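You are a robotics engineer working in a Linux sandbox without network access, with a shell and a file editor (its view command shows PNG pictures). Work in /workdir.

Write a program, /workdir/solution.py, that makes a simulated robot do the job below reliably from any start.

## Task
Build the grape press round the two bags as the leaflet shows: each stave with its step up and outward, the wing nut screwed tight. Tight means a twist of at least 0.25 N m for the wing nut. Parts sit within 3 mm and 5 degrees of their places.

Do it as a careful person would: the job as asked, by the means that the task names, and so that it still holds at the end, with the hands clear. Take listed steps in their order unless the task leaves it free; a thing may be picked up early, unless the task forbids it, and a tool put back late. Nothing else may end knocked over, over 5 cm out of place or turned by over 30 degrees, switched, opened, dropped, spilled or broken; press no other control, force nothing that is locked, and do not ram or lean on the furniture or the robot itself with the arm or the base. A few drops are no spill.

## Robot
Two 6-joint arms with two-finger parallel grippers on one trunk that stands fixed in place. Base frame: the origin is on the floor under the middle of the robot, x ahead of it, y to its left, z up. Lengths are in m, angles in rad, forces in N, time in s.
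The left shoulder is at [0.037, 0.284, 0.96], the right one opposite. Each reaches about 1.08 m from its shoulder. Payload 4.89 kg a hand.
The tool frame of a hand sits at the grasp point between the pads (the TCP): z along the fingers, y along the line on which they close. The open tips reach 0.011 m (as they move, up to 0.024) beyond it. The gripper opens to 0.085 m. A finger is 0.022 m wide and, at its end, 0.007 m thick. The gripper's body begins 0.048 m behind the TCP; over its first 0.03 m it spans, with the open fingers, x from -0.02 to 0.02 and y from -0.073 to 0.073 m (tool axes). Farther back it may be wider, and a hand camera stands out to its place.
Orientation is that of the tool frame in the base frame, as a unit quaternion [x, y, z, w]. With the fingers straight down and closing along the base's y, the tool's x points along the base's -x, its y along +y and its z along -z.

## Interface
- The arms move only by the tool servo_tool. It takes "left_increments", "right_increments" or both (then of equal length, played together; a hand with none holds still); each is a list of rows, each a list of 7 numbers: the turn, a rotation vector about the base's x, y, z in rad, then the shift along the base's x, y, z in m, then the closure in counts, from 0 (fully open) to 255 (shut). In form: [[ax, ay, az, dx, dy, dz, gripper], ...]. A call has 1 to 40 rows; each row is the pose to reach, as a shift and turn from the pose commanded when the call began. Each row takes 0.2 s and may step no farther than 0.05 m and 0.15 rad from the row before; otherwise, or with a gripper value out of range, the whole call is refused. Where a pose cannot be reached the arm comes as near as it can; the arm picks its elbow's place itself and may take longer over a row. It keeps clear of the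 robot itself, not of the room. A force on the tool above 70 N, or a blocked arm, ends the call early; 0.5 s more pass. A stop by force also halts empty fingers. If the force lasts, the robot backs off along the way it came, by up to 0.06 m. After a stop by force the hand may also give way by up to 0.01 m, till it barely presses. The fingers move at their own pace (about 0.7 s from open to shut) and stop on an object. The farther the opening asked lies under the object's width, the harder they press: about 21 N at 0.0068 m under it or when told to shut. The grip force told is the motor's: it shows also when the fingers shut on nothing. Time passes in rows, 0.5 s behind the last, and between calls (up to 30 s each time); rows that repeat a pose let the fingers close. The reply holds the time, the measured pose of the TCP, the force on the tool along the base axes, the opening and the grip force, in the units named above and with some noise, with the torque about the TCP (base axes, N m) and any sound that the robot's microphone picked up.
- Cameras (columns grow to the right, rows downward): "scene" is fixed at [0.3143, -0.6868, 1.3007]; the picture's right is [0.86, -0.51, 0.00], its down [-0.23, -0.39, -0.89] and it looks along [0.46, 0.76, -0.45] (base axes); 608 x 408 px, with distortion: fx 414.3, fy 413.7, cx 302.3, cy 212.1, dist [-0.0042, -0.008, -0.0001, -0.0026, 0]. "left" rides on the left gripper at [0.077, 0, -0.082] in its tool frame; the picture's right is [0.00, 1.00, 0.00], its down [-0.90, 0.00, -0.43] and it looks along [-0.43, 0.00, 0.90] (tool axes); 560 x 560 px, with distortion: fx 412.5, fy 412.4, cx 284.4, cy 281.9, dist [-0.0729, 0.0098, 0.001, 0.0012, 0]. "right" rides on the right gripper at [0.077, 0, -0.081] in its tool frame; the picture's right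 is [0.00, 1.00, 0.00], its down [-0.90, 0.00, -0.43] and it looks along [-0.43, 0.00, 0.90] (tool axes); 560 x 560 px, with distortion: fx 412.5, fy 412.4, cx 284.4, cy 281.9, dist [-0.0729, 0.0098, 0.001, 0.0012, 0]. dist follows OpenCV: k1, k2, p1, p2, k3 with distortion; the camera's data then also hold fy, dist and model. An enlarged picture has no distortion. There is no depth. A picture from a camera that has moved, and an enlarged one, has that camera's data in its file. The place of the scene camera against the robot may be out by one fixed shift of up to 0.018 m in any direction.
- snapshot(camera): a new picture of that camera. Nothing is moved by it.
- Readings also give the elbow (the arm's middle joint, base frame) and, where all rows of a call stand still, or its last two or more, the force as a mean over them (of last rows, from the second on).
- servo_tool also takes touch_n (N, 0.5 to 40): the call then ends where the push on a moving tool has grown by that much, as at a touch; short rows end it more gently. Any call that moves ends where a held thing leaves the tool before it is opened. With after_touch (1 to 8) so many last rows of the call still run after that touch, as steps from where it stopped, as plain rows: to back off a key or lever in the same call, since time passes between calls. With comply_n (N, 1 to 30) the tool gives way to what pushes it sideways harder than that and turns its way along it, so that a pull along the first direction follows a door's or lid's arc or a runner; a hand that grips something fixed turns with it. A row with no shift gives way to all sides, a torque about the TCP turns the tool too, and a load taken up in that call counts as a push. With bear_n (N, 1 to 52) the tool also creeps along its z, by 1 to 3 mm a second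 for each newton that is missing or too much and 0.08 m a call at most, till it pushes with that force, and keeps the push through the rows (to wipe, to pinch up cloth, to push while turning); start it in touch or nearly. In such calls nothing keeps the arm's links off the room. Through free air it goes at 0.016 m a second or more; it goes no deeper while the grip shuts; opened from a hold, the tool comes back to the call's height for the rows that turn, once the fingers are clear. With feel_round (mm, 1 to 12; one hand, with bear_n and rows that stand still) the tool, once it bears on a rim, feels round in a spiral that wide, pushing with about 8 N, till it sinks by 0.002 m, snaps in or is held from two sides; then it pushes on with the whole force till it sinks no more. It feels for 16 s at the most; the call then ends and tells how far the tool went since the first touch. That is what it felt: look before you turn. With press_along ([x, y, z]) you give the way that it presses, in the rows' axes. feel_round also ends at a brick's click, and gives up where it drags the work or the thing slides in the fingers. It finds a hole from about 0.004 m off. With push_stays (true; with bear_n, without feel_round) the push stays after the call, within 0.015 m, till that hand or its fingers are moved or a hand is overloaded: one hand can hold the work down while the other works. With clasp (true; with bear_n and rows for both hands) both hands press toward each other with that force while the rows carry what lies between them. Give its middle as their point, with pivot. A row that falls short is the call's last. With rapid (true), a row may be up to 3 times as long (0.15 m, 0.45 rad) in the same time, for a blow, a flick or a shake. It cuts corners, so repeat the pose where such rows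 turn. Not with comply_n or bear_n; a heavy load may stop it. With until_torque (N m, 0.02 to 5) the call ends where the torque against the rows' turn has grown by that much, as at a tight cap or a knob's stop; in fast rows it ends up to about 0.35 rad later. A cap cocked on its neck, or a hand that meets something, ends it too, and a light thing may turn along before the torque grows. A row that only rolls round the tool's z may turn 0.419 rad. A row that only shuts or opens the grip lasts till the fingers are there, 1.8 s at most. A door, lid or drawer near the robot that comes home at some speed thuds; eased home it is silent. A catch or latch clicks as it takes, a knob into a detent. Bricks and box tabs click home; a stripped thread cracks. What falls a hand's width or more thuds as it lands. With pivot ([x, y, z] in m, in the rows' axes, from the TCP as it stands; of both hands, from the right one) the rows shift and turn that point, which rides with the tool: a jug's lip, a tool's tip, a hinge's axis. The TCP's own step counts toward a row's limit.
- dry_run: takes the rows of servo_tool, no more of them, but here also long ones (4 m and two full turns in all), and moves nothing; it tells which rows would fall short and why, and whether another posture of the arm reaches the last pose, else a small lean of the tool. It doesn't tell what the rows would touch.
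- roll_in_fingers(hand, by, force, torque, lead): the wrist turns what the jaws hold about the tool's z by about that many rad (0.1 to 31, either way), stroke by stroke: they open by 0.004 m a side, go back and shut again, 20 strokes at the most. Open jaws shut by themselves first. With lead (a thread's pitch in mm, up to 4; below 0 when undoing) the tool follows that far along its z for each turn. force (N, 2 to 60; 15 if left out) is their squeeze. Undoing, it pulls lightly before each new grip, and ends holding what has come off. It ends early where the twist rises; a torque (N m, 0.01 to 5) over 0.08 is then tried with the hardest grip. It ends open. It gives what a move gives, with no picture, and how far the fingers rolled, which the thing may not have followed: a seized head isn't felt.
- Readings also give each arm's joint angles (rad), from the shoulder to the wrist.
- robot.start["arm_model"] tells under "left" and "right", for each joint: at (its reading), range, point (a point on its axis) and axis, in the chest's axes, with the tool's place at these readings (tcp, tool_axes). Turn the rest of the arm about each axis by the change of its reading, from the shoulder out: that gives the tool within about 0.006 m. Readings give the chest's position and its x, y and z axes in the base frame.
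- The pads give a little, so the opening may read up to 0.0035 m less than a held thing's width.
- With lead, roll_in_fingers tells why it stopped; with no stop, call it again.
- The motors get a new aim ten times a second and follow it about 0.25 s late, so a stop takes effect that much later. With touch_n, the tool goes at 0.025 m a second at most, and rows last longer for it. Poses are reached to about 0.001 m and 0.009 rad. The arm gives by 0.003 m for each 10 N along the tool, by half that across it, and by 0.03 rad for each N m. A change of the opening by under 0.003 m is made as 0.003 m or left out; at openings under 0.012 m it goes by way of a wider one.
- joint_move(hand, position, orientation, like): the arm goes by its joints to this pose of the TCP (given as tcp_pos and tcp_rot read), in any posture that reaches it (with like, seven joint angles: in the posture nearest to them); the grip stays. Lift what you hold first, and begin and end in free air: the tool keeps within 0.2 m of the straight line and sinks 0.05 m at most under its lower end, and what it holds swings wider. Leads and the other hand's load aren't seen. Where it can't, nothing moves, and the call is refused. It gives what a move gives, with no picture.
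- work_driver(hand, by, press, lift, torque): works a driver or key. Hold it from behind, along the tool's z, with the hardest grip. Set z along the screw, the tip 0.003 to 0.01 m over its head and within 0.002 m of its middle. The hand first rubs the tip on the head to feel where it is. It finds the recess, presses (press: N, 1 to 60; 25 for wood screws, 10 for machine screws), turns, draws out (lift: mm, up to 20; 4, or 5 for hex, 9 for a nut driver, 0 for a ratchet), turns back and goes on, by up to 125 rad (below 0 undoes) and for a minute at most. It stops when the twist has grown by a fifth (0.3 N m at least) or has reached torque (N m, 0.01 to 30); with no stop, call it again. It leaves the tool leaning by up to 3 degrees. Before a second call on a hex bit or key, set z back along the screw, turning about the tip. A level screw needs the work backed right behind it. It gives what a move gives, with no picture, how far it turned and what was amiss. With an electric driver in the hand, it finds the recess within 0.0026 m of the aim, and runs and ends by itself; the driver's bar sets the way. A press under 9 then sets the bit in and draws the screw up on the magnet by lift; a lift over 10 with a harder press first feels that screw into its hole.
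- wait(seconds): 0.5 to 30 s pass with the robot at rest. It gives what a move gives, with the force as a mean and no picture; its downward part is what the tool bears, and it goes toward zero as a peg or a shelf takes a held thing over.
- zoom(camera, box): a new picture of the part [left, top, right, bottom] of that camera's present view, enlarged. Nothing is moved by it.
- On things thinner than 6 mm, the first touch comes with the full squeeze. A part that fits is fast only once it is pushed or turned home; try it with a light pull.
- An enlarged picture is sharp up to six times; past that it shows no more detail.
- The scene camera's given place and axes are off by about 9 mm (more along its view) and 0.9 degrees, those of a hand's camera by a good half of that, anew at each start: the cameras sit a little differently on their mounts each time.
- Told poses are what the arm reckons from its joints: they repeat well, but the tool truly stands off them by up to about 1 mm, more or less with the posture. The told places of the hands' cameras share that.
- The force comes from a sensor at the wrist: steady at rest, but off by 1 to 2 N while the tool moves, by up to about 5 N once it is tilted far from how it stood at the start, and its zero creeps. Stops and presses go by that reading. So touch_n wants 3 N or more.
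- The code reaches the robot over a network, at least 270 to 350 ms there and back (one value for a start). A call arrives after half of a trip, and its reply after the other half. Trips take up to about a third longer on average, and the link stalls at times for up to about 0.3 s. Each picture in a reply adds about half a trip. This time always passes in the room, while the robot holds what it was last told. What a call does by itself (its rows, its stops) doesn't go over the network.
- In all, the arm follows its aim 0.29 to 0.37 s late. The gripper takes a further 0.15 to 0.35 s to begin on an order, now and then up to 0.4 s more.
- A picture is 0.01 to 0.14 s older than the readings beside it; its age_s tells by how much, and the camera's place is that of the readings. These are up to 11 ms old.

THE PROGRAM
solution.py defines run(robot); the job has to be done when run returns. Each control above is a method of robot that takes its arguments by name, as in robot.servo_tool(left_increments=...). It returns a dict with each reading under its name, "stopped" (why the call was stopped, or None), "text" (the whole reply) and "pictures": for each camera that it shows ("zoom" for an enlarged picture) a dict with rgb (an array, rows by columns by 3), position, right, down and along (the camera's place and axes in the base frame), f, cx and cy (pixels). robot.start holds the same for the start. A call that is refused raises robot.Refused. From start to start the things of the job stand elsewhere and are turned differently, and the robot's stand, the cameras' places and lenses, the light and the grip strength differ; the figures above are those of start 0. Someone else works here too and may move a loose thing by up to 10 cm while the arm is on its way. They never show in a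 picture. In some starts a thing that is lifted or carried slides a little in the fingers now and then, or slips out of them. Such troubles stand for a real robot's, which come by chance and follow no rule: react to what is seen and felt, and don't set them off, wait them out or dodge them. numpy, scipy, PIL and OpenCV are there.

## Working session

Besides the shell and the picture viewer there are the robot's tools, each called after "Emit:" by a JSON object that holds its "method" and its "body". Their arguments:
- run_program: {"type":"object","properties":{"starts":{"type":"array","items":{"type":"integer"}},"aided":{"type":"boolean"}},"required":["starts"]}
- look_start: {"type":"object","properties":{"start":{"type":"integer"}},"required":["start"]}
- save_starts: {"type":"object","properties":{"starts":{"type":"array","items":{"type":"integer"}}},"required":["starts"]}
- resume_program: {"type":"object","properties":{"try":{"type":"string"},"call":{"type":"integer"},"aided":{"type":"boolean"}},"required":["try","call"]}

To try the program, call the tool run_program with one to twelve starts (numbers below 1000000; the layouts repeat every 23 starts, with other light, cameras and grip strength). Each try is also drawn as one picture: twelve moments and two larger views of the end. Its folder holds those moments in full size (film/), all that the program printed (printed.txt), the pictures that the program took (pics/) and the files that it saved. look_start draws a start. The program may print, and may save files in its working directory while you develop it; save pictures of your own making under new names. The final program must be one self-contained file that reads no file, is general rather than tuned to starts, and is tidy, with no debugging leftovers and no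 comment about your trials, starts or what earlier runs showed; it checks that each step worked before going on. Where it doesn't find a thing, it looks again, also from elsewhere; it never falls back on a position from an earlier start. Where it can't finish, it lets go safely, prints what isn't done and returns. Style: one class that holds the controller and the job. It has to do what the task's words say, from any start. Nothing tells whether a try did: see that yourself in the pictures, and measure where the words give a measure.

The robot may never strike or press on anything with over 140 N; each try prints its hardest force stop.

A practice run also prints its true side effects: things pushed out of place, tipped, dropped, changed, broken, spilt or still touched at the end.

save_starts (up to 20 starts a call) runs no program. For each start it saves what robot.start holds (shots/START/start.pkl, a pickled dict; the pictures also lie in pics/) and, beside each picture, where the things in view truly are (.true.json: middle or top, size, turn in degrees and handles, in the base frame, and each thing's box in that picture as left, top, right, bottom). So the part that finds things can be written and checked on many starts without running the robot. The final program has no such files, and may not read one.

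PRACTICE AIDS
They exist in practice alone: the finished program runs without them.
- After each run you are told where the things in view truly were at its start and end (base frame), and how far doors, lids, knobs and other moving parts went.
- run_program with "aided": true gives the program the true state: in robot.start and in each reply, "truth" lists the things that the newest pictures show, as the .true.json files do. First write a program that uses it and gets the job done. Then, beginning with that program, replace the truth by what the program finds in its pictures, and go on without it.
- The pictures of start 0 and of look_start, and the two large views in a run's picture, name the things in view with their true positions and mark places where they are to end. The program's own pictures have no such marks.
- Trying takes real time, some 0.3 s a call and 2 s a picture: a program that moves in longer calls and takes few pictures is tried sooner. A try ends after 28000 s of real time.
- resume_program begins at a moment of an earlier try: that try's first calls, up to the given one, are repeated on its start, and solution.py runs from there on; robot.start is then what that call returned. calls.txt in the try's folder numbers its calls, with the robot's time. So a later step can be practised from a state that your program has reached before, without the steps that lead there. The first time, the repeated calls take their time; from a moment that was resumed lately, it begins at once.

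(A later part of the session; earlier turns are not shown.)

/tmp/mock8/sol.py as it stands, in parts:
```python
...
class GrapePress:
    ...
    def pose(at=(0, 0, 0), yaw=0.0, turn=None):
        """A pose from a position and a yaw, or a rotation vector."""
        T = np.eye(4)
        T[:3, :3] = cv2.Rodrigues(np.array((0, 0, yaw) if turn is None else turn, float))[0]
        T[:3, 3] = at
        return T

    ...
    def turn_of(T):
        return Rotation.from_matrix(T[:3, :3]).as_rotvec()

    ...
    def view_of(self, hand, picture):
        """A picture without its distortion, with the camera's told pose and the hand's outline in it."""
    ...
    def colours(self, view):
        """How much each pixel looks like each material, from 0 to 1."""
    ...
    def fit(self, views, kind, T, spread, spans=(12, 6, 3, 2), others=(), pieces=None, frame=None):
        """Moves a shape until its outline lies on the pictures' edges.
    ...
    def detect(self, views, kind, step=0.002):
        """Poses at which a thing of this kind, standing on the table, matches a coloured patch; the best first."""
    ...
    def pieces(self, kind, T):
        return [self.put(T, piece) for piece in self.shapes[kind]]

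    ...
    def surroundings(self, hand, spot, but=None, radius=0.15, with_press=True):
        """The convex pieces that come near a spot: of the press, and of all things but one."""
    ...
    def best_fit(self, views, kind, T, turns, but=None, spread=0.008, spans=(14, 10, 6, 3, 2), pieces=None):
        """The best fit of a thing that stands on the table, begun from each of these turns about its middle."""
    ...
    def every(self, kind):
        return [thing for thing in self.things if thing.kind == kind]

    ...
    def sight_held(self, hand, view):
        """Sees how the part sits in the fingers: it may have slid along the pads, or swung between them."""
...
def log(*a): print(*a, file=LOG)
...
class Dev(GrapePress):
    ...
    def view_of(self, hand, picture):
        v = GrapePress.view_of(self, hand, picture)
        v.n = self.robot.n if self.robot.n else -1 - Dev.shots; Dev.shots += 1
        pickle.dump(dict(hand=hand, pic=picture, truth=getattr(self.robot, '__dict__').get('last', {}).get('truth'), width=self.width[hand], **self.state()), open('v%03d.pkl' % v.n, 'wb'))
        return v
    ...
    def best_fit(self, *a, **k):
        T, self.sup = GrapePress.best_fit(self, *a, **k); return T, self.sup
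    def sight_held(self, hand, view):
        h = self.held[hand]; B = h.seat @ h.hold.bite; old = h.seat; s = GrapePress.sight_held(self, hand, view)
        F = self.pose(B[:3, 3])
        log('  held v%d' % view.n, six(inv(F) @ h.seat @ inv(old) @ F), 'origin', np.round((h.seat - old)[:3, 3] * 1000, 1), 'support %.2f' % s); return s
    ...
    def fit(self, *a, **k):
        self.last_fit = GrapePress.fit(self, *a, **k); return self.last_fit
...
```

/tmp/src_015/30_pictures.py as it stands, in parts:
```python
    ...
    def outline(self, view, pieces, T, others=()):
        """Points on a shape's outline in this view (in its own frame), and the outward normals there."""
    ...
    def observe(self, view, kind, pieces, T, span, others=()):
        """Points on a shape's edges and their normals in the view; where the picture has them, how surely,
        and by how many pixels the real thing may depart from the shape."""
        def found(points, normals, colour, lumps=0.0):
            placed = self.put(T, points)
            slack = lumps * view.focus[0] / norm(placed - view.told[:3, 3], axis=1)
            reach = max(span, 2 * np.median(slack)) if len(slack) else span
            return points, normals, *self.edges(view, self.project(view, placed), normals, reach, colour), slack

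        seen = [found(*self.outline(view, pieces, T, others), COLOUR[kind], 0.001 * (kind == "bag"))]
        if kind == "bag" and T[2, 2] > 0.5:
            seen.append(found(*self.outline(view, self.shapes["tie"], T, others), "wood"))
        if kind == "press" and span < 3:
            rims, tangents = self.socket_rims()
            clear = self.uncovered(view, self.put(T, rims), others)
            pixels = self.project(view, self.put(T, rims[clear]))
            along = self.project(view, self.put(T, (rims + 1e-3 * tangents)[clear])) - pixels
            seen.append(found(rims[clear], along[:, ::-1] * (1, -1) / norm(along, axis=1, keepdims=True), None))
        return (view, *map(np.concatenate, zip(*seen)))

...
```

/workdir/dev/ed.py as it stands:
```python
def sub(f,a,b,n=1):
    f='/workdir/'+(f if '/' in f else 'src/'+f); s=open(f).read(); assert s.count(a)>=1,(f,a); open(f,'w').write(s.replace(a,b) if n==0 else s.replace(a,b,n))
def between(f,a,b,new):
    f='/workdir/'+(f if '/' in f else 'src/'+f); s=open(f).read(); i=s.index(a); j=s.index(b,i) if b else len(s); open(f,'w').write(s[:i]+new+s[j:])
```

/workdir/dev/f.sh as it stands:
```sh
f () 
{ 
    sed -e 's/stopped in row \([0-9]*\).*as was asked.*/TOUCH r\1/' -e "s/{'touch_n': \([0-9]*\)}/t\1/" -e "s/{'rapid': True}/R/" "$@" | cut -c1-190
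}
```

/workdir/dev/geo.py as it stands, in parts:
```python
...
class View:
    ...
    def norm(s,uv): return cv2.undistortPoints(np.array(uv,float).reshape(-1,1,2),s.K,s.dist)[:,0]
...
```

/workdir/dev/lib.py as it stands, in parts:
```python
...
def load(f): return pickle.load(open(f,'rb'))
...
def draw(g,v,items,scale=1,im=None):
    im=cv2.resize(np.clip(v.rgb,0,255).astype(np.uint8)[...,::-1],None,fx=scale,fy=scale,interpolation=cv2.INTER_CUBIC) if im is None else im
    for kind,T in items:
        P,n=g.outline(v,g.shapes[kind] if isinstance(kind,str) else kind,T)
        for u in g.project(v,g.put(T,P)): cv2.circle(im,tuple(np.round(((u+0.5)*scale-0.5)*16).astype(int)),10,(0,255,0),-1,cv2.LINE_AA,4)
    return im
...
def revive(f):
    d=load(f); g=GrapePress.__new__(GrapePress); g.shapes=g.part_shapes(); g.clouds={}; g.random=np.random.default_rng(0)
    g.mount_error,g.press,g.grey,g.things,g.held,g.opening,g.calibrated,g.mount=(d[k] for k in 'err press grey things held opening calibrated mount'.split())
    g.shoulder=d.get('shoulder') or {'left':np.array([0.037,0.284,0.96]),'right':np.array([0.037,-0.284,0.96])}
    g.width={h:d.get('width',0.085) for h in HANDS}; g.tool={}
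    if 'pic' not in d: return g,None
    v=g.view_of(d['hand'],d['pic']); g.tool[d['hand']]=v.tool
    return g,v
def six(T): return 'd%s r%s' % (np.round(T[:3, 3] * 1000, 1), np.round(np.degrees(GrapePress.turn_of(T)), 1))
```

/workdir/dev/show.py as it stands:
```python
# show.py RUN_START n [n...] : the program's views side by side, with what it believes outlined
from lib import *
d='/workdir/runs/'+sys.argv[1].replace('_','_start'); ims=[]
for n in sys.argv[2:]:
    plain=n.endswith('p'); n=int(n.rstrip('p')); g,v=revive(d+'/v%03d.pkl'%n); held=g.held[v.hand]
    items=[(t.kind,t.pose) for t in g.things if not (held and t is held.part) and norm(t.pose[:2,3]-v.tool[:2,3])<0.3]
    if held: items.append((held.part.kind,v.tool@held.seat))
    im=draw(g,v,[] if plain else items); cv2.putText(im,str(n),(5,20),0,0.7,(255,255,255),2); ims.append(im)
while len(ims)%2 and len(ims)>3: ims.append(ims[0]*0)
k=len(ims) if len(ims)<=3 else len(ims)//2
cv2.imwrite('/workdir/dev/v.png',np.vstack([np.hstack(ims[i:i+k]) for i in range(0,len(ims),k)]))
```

View /workdir/dev/v.png

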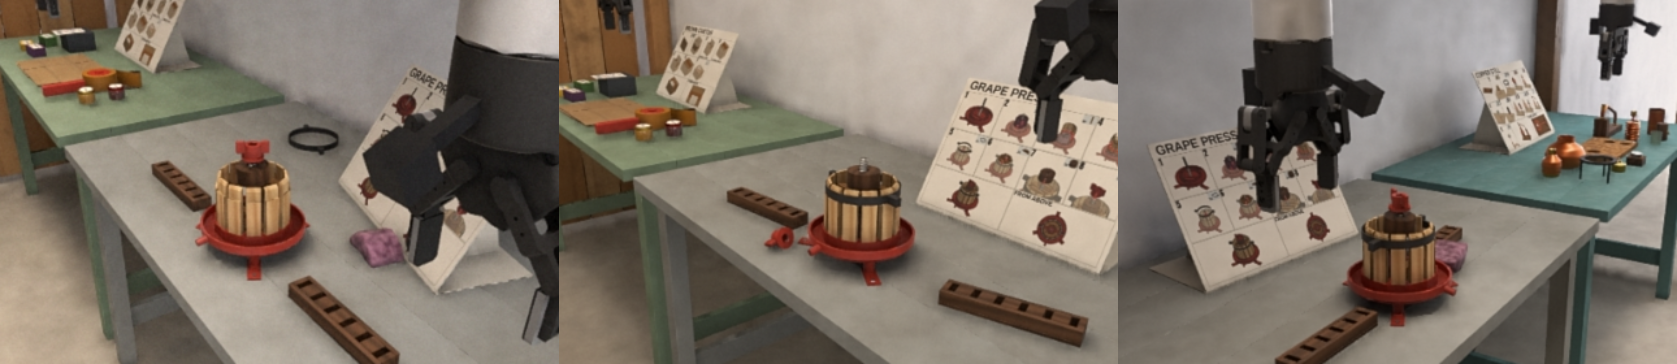

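```bash
cd /workdir/dev; . ./f.sh; f ../runs/015_start29/log.txt | sed -n '305,397p' | grep -v " R z3[5-9]\| R z21" | cut -c1-150 | awk 'NR<14 || NR>28' | head -48; python3 - <<'E'
import pickle
from lib import *
for n in (384,385,386):
    try: print(n,[(t['name'],t['centre'],t.get('tilt')) for t in load(f'/workdir/runs/015_start24/v{n}.pkl')['truth'] if 'hoop' in t['name']])
    except Exception as e: pass
for n in range(378,386):
    try: print(n,[(t['name'],t['centre'],t.get('tilt')) for t in load(f'/workdir/runs/015_start24/v{n}.pkl')['truth'] if 'hoop' in t['name']])
    except Exception as e: pass
E
rm -f v.png; OMP_NUM_THREADS=1 python3 show.py 015_29 313 313p 342
```

```text
TAKE #306 board [ 655. -485.] right cost 4.0 bite [ 24. -20.  21.] lean 10 slant -0 to d[  0.   0. 102.] r[  0.   0. 180.]
  #307 717.8s r R z105.6 miss [ 0.4  0.1 -0.4] [ 0.2  0.3 -0.1] F [ 0.4  0.2 -0.2] T [-3.  5.  2.] w31.9 
  #309 722.1s r t6 z39.1 miss [ 0.   1.3 -0.4] [-0.  -0.   0.2] F [ 0.3 -0.4  0.3] T [5. 4. 2.] w31.9 
  #310 723.9s r  z39.0  F [0.  0.1 0.2] T [-2.  1.  2.] w11.9 
  #311 726.1s r  z69.3 miss [-0.4  0.1  0.3] [-0. -0.  0.] F [-0.1  0.3 -0.4] T [-6. -2.  1.] w11.9 
  took True moved d[-1.1  0.6 -0. ] r[-0.  -0.   0.3] support 0.95
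  #312 730.9s r R z258.6 miss [ 0.4  0.1 -0.4] [-0.2  0.2 -0.2] F [-0.5 -0.5 -0.3] T [10. -7.  2.] w11.9 
  held v313 d[ 3.  -0.4 -0.1] r[ 0.1 -0.6  0.1] origin [ 2.7 -0.5  0.1] support 0.63
  #314 735.9s r t6 z185.6 miss [ 0.2 -0.1  0.2] [ 0.1 -0.3  0.2] F [-0.5  0.1 -0.1] T [ 2. -7.  1.] w11.9 
  press v315 d[-0.2  0.2 -0. ] r[0. 0. 0.]
  #316 739.0s r t8 z179.7 miss [ 1.3  0.4 41.3] [-0.  -0.3 -0.2] F [-0.5 -0.2  0. ] T [ 9. -6.  0.] w11.9 TOUCH r8
  #317 740.3s r t25 z186.1 miss [-0.3  0.8  0.7] [-0.2  0.1 -0.2] F [-0.1 -0.1 -0.5] T [ 5. -1. -1.] w11.9 
  #318 742.7s r  z258.7 miss [-0.4 -0.4  0.3] [-0.2  0.   0.3] F [-0.2  0.2 -0.7] T [ 1. -3. -1.] w11.9 
  #334 774.8s r t8 z180.0 miss [ 1.8  0.8 42.2] [-0.1 -0.4  0.1] F [-0.7  0.1  1.2] T [ 5. -3. -1.] w11.9 TOUCH r8
  #335 776.1s r t25 z184.7 miss [ 0.4 -0.4 -0.1] [ 0.2  0.3 -0. ] F [-0.3  0.3 -0.3] T [-1. -5.  0.] w11.9 
  #336 778.6s r  z258.0 miss [0.3 0.1 0.2] [-0.4  0.  -0.1] F [-0.4  0.1 -0.6] T [ 1. -6. -1.] w11.9 
  held v337 d[-0.3  0.1 -0.5] r[ 0.  -1.9 -0.1] origin [-1.2  0.  -0. ] support 0.66
  #338 783.5s r t6 z183.6 miss [ 0.4  0.2 -0.6] [ 0.  -0.5  0.1] F [-1.  -0.3  0.4] T [ 13. -15.   2.] w11.9 
  press v339 d[ 0.  -0.1 -0. ] r[ 0. -0.  0.]
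  #340 787.9s r t8 z140.5 miss [1.  0.9 3.3] [ 0.2 -0.4 -0.4] F [-1.4 -1.1  7.1] T [10. -9. -1.] w11.9 
  #341 790.9s r  z182.1 miss [-1.1 -0.6 -3.4] [-0.2  0.4  0. ] F [-0.7  0.5 -0.3] T [-4. -9.  1.] w16.8 
  seated 0.94 d[-0.7 -3.6 -0.9] r[ 0.1 -0.1 -0.1] False
NOTE not seated v342
  seated 0.90 d[-1.  -3.6 -0.7] r[-0.2 -0.4 -0.1] False
NOTE not seated v344
FOUND #359 {'rack': 2, 'board': 1, 'block': 1, 'bag': 2, 'hoop': 1, 'nut': 1, 'stave': 12} kept 21121112
NOTE stray board [362, 364, 366, 368, 370] 0.89 [776. -53.  71.] [-40.  -1.  92.]
FOUND #377 {'rack': 2, 'board': 2, 'block': 1, 'bag': 2, 'hoop': 1, 'nut': 1, 'stave': 12} kept 22121112
FOUND #385 {'rack': 2, 'board': 2, 'block': 1, 'bag': 2, 'hoop': 1, 'nut': 1, 'stave': 12} kept 22121112
FOUND #393 {'rack': 2, 'board': 2, 'block': 1, 'bag': 2, 'hoop': 1, 'nut': 1, 'stave': 12} kept 22121112
FOUND #401 {'rack': 2, 'board': 2, 'block': 1, 'bag': 2, 'hoop': 1, 'nut': 1, 'stave': 12} kept 22121112
FOUND #409 {'rack': 2, 'board': 2, 'block': 1, 'bag': 2, 'hoop': 1, 'nut': 1, 'stave': 12} kept 22121112
NOTE FAILED board 1
385 []
386 []
382 []
383 []
385 []
```

View /workdir/dev/v.png

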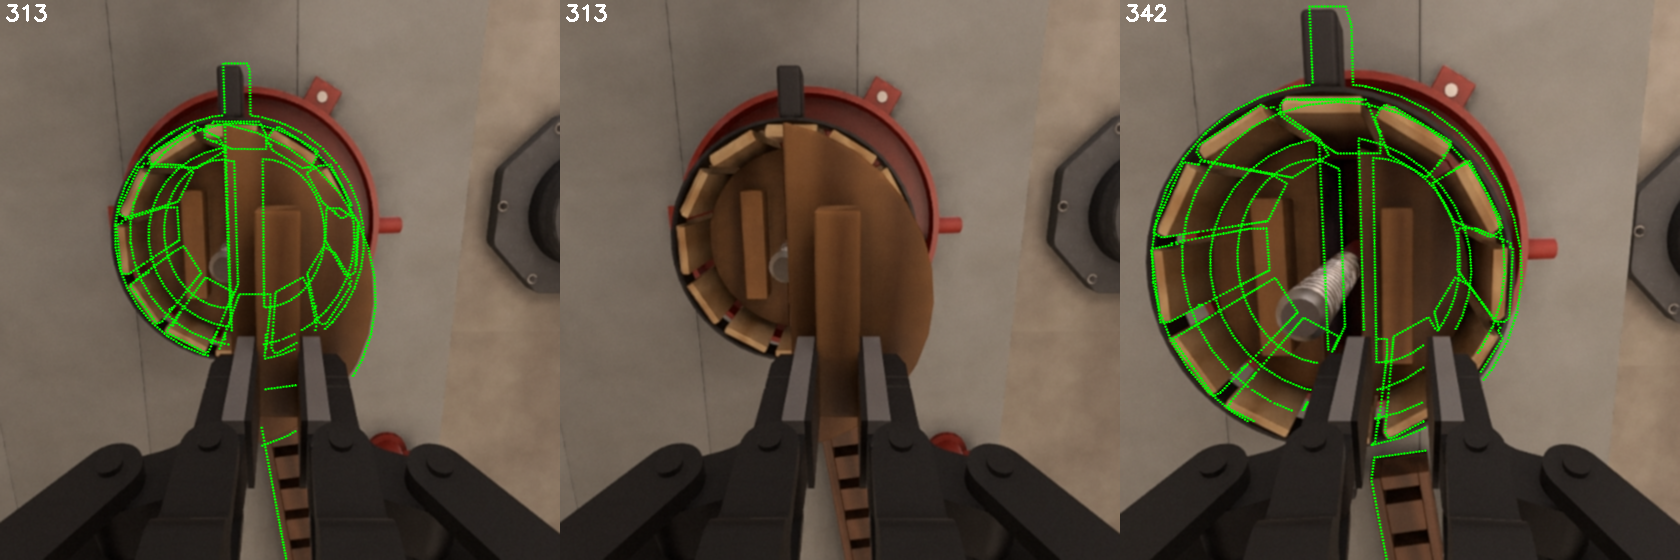

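```bash
cd /workdir/dev; cat > st.py <<'E'
import glob,re,sys,collections,numpy as np
D=collections.defaultdict(list)
for d in glob.glob('/workdir/runs/01[345]_start*/log.txt'):
    for l in open(d):
        m=re.match(r'TAKE #\d+ (\w+)',l)
        if m: kind=m[1]
        m=re.match(r'  seated ([\d.]+) d\[(.*?)\] r\[(.*?)\]',l)
        if m and float(m[1])>0.5: D[kind].append([float(m[1])]+[float(x) for x in (m[2]+' '+m[3]).split()])
for k,v in D.items():
    v=np.array(v); xy=np.hypot(v[:,1],v[:,2]); print(k,len(v),'support q',np.percentile(v[:,0],[0,5,50]).round(2),'xy',np.percentile(xy,[50,90,97,100]).round(1),'z',np.percentile(v[:,3],[0,5,95,100]).round(1),'rot',np.percentile(np.linalg.norm(v[:,4:],axis=1),[50,95,100]).round(1))
E
python3 st.py; cat > q.py <<'E'
from lib import *
d='/workdir/runs/015_start24'
fs=[f for f in sorted(glob.glob(d+'/v3[78]?.pkl')) if 380<int(f[-7:-4])<387]
g,_=revive(fs[-1]); views=[g.view_of(x['hand'],x['pic']) for x in map(load,fs)]
print(fs); 
for s,T in g.detect(views,'hoop')[:3]: print(s,T[:3,3],g.best_fit(views,'hoop',T,(0,))[1])
cv2.imwrite('v.png',np.hstack([draw(g,v,[]) for v in views if v.hand=='left']+[cv2.cvtColor((g.colours(views[0])['black']*255).astype(np.uint8),cv2.COLOR_GRAY2BGR)]))
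E
rm -f v.png; OMP_NUM_THREADS=1 python3 q.py
```

```text
bag 62 support q [0.88 0.89 0.94] xy [0.8 1.4 1.4 1.9] z [-0.2 -0.1  0.3  0.6] rot [0.6 1.  1.6]
board 59 support q [0.75 0.81 0.94] xy [0.5 0.8 1.7 3.7] z [-1.5 -1.3 -0.1  0.4] rot [0.3 1.  2.2]
stave 265 support q [0.67 0.88 0.97] xy [0.4 0.8 1.  1.1] z [-0.8 -0.3  0.1  0.2] rot [0.4 0.8 1.6]
hoop 20 support q [0.75 0.77 0.86] xy [1.1 1.7 2.1 2.6] z [-1.6 -1.6  0.7  0.8] rot [1.2 1.9 1.9]
block 30 support q [0.74 0.75 0.86] xy [0.3 0.7 0.8 0.8] z [-1.8 -1.7 -0.3 -0.1] rot [0.6 1.4 1.7]
nut 2 support q [0.54 0.54 0.56] xy [0.4 0.6 0.6 0.6] z [0.1 0.1 0.2 0.2] rot [2.2 2.6 2.7]
['/workdir/runs/015_start24/v382.pkl', '/workdir/runs/015_start24/v383.pkl', '/workdir/runs/015_start24/v385.pkl', '/workdir/runs/015_start24/v386.pkl']
0.2665351 [0.778 0.698 0.74 ] 0.12103768362578717
0.25976264 [0.838 0.698 0.74 ] 0.11476536939037114
0.25937432 [0.786 0.732 0.74 ] 0.13320748204209737
```

View /workdir/dev/v.png

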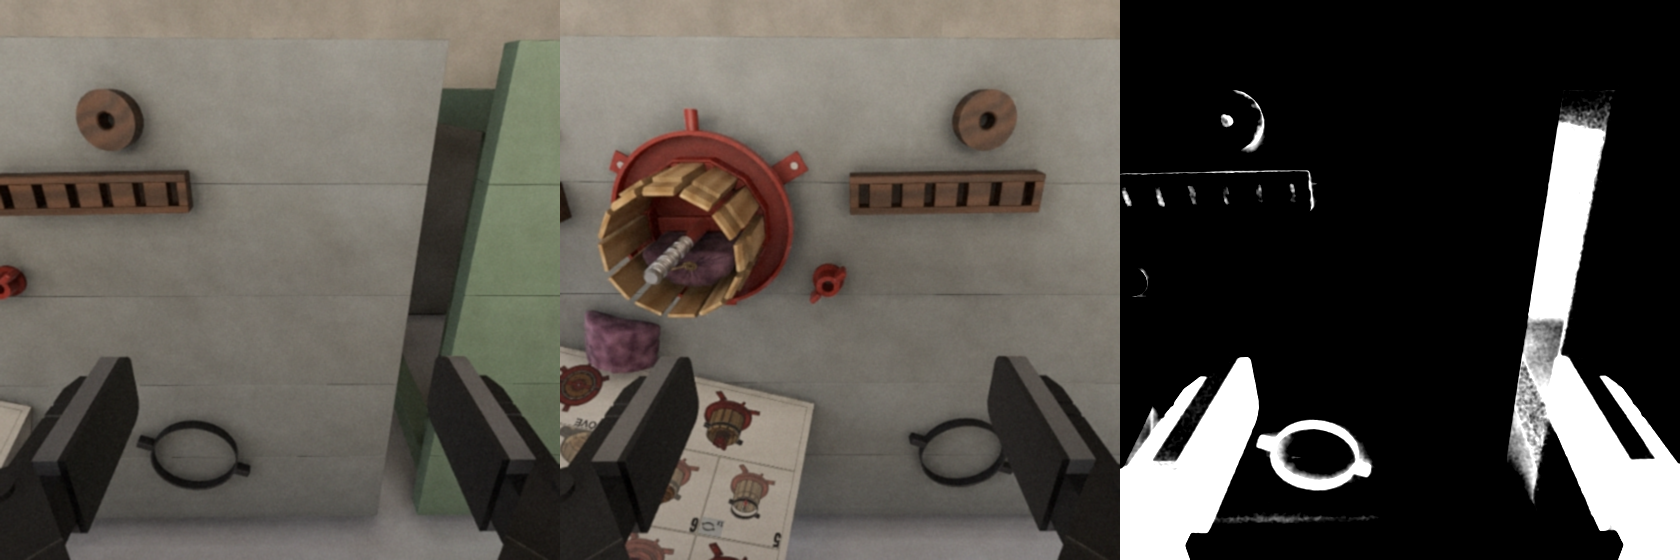

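```bash
cd /workdir/dev; cat > hb.py <<'E'
from lib import *
import re
kind=sys.argv[1]; rows=[]
for d in sorted(glob.glob('/workdir/runs/01[345]_start*')):
    k=None;first=False
    for l in open(d+'/log.txt'):
        m=re.match(r'TAKE #\d+ (\w+)',l)
        if m: k=m[1]; first=True
        m=re.match(r'  held v(\d+)',l)
        if m and k==kind and first:
            first=False
            try: g,v=revive(d+'/v%03d.pkl'%int(m[1]))
            except Exception as e: continue
            h=g.held[v.hand]; old=h.seat; F=g.pose((old@h.hold.bite)[:3,3])
            if not hasattr(h.hold,'slant'): h.hold.slant=0
            s=g.sight_held(v.hand,v); D=inv(F)@h.seat@inv(old)@F; rows.append((s,*D[:3,3]*1000,*np.degrees(g.turn_of(D))))
            if norm(D[:3,3])>0.002 or s<0.65: print(d[-11:],m[1],'%.2f'%s,six(D),'w%.0f'%(h.hold.width*1000))
r=np.array(rows); print(len(r),'support',np.percentile(r[:,0],[0,10,50]).round(2),'median abs',np.median(abs(r[:,1:]),0).round(2),'p90',np.percentile(abs(r[:,1:]),90,axis=0).round(2))
E
OMP_NUM_THREADS=1 python3 hb.py board; python3 - <<'E'
from ed import *
sub('30_pictures.py','''        if kind == "press" and span < 3:''','''        if kind == "board" and T[2, 2] > 0.5:
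            seen.append(found(*self.outline(view, pieces[1:], T, others), None))
        if kind == "press" and span < 3:''')
E
OMP_NUM_THREADS=1 python3 hb.py board
```

```text
/013_start1 236 0.77 d[ 3.   0.  -4.9] r[ 0.3 -9.5  0.3] w60
/013_start4 268 0.86 d[ 0.1 -0.7  2.2] r[ 0.1 -1.6  0.1] w60
/013_start8 216 0.93 d[-1.2 -0.4  3.9] r[-0.1  3.1  0.1] w60
/014_start1 110 0.95 d[-0.4  0.6  4. ] r[-0.1 -3.9  0.2] w60
/014_start8 195 0.94 d[-1.7 -0.2  1.2] r[0.  0.2 0.2] w60
015_start23 418 0.99 d[-1.2 -0.6  2.3] r[ 0.1 -0.3  0.1] w60
015_start25 432 0.98 d[0.  0.7 4.4] r[-0.2  3.4  0.1] w60
015_start29 313 0.63 d[ 3.  -0.4 -0.1] r[ 0.1 -0.6  0.1] w12
68 support [0.63 0.9  0.95] median abs [0.58 0.38 1.01 0.08 0.34 0.12] p90 [1.31 0.77 1.63 0.2  1.3  0.29]
/013_start3 226 0.93 d[-1.7 -0.2  1.1] r[-0.1  1.4  0.5] w60
/013_start4 268 0.87 d[ 0.2 -0.7  2. ] r[ 0.1 -2.2  0.3] w60
/013_start8 216 0.82 d[-1.1 -0.4  3.8] r[-0.1  3.1  0.1] w60
/014_start1 110 0.96 d[0.1 0.5 3.4] r[-0.1 -5.6  0.2] w60
/014_start3 69 0.89 d[-1.8 -0.4  1.2] r[-0.   1.9  0.3] w60
/014_start8 195 0.89 d[-1.7 -0.2  1.2] r[0.  0.2 0.1] w60
015_start23 418 0.92 d[-1.7 -0.6  2.6] r[0.  0.9 0.1] w60
015_start25 432 0.89 d[0.1 0.6 4.4] r[-0.2  3.4  0.1] w60
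68 support [0.72 0.82 0.88] median abs [0.63 0.38 1.   0.1  0.48 0.16] p90 [1.31 0.81 1.58 0.25 1.64 0.35]
```

```bash
cd /workdir/dev; cat > fl.py <<'E'
from lib import *
import re
rows=[]
for d in sorted(glob.glob('/workdir/runs/015_start*')):
    k=None;n=None
    for l in open(d+'/log.txt'):
        m=re.match(r'TAKE #\d+ (\w+)',l)
        if m: k=m[1]
        m=re.match(r'  #(\d+)',l)
        if m: n=int(m[1])
        if l.startswith('  seated') and k=='stave':
            g,v=revive(d+'/v%03d.pkl'%(n+1))
            part=[t for t in g.every('stave') if not t.placed and norm((t.pose-g.press[v.hand])[:2,3])<0.065 and t.pose[2,2]>0.9999]
            if not part: continue
            part=part[0]; o=g.surroundings(v.hand,part.pose[:3,3],part)
            s=[g.fit([v],'stave',part.pose@g.pose(yaw=y),(0.002,0.002,0.001,0.02,0.02,0.05),(6,4,2),o) for y in (0,np.pi)]
            M=g.pose((0,0,0.054)); off=[norm((s[i][0]@M-part.pose@M)[:3,3])*1000 for i in (0,1)]
            rows.append((s[0][1]-s[1][1],s[0][1],s[1][1],*off,int(d[-2:]),n+1))
r=np.array(sorted(rows)); print(len(r)); print(r[:12].round(2)); print(np.percentile(r[:,0],[25,50,75]))
E
OMP_NUM_THREADS=1 python3 fl.py; . ./f.sh; f ../runs/015_start35/log.txt | awk '/TAKE #214/{p=1} /TAKE #258/{p=0} p' | grep -v "^  #" | cut -c1-150 | head -18
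```

```text
138
[[ -0.31   0.67   0.98   0.83   0.72  35.   249.  ]
 [ -0.02   0.69   0.71   0.31   0.46  31.   270.  ]
 [  0.01   0.95   0.94   0.92   1.01  23.    93.  ]
 [  0.05   0.93   0.88   0.6    0.57  37.   364.  ]
 [  0.06   0.94   0.88   0.81   0.93  37.   352.  ]
 [  0.06   0.86   0.79   0.39   0.9   35.   308.  ]
 [  0.08   0.94   0.87   0.22   1.09  31.   184.  ]
 [  0.1    0.96   0.86   0.62   0.49  38.   145.  ]
 [  0.1    0.95   0.84   0.25   0.37  31.   234.  ]
 [  0.11   0.98   0.87   0.65   0.8   31.   246.  ]
 [  0.12   0.95   0.83   0.74   1.01  27.    91.  ]
 [  0.12   0.97   0.85   0.36   0.61  37.   133.  ]]
[0.1734 0.2519 0.3155]
TAKE #214 stave [754. 248.] left cost 29.2 bite [ 0. -0. 70.] lean 10 slant -2 to d[114.1 208.4   5. ] r[ 100.3   42.4 -100.3]
  took True moved d[-2.2  0.8  5.1] r[ 0.2 -0.   0.1] support 0.96
  held v222 d[-3.5  0.4  3. ] r[ 0.  -2.2 -0.1] origin [-2.8  0.5  0.4] support 0.94
TAKE #226 stave [903. 259.] left cost 20.0 bite [ 0.  0. 38.] lean 40 slant -0 to d[ 34.5 139.6   0. ] r[0. 0. 0.]
  took True moved d[ 0.  -0.1 -2.7] r[ 0.1 -0.  -0. ] support 0.90
  held v233 d[-3.   0.4 -0.3] r[-0.1 -0.1  0.3] origin [-3.1  0.6 -0.3] support 0.84
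TAKE #237 stave [823. 190.] left cost 1.8 bite [-2.  0. 94.] lean 4 slant 0 to d[ 0. 61. 34.] r[ 0.  0. 90.]
  took True moved d[ 0.1 -0.2 -0. ] r[0.  0.  3.5] support 0.69
  held v244 d[ 0.2 -3.2  0.6] r[-0.1 -0.3 -0.9] origin [-0.2 -3.2  0.6] support 0.93
  press v246 d[ 0.1 -0.1 -0. ] r[-0. -0.  0.]
  seated 0.67 d[ 0.4  0.7 -0.1] r[-0.1  0.3  1.2] True
TAKE #249 stave [749. 373.] left cost 1.4 bite [-2.  0. 94.] lean 4 slant 0 to d[-30.5  52.8  34. ] r[  0.   0. 120.]
  took False moved d[ 0.2 -0.3  0. ] r[ 0.  -0.   0.1] support 0.17
FOUND #258 {'rack': 2, 'board': 2, 'block': 1, 'bag': 2, 'hoop': 1, 'nut': 1, 'stave': 12} kept 12121110
```

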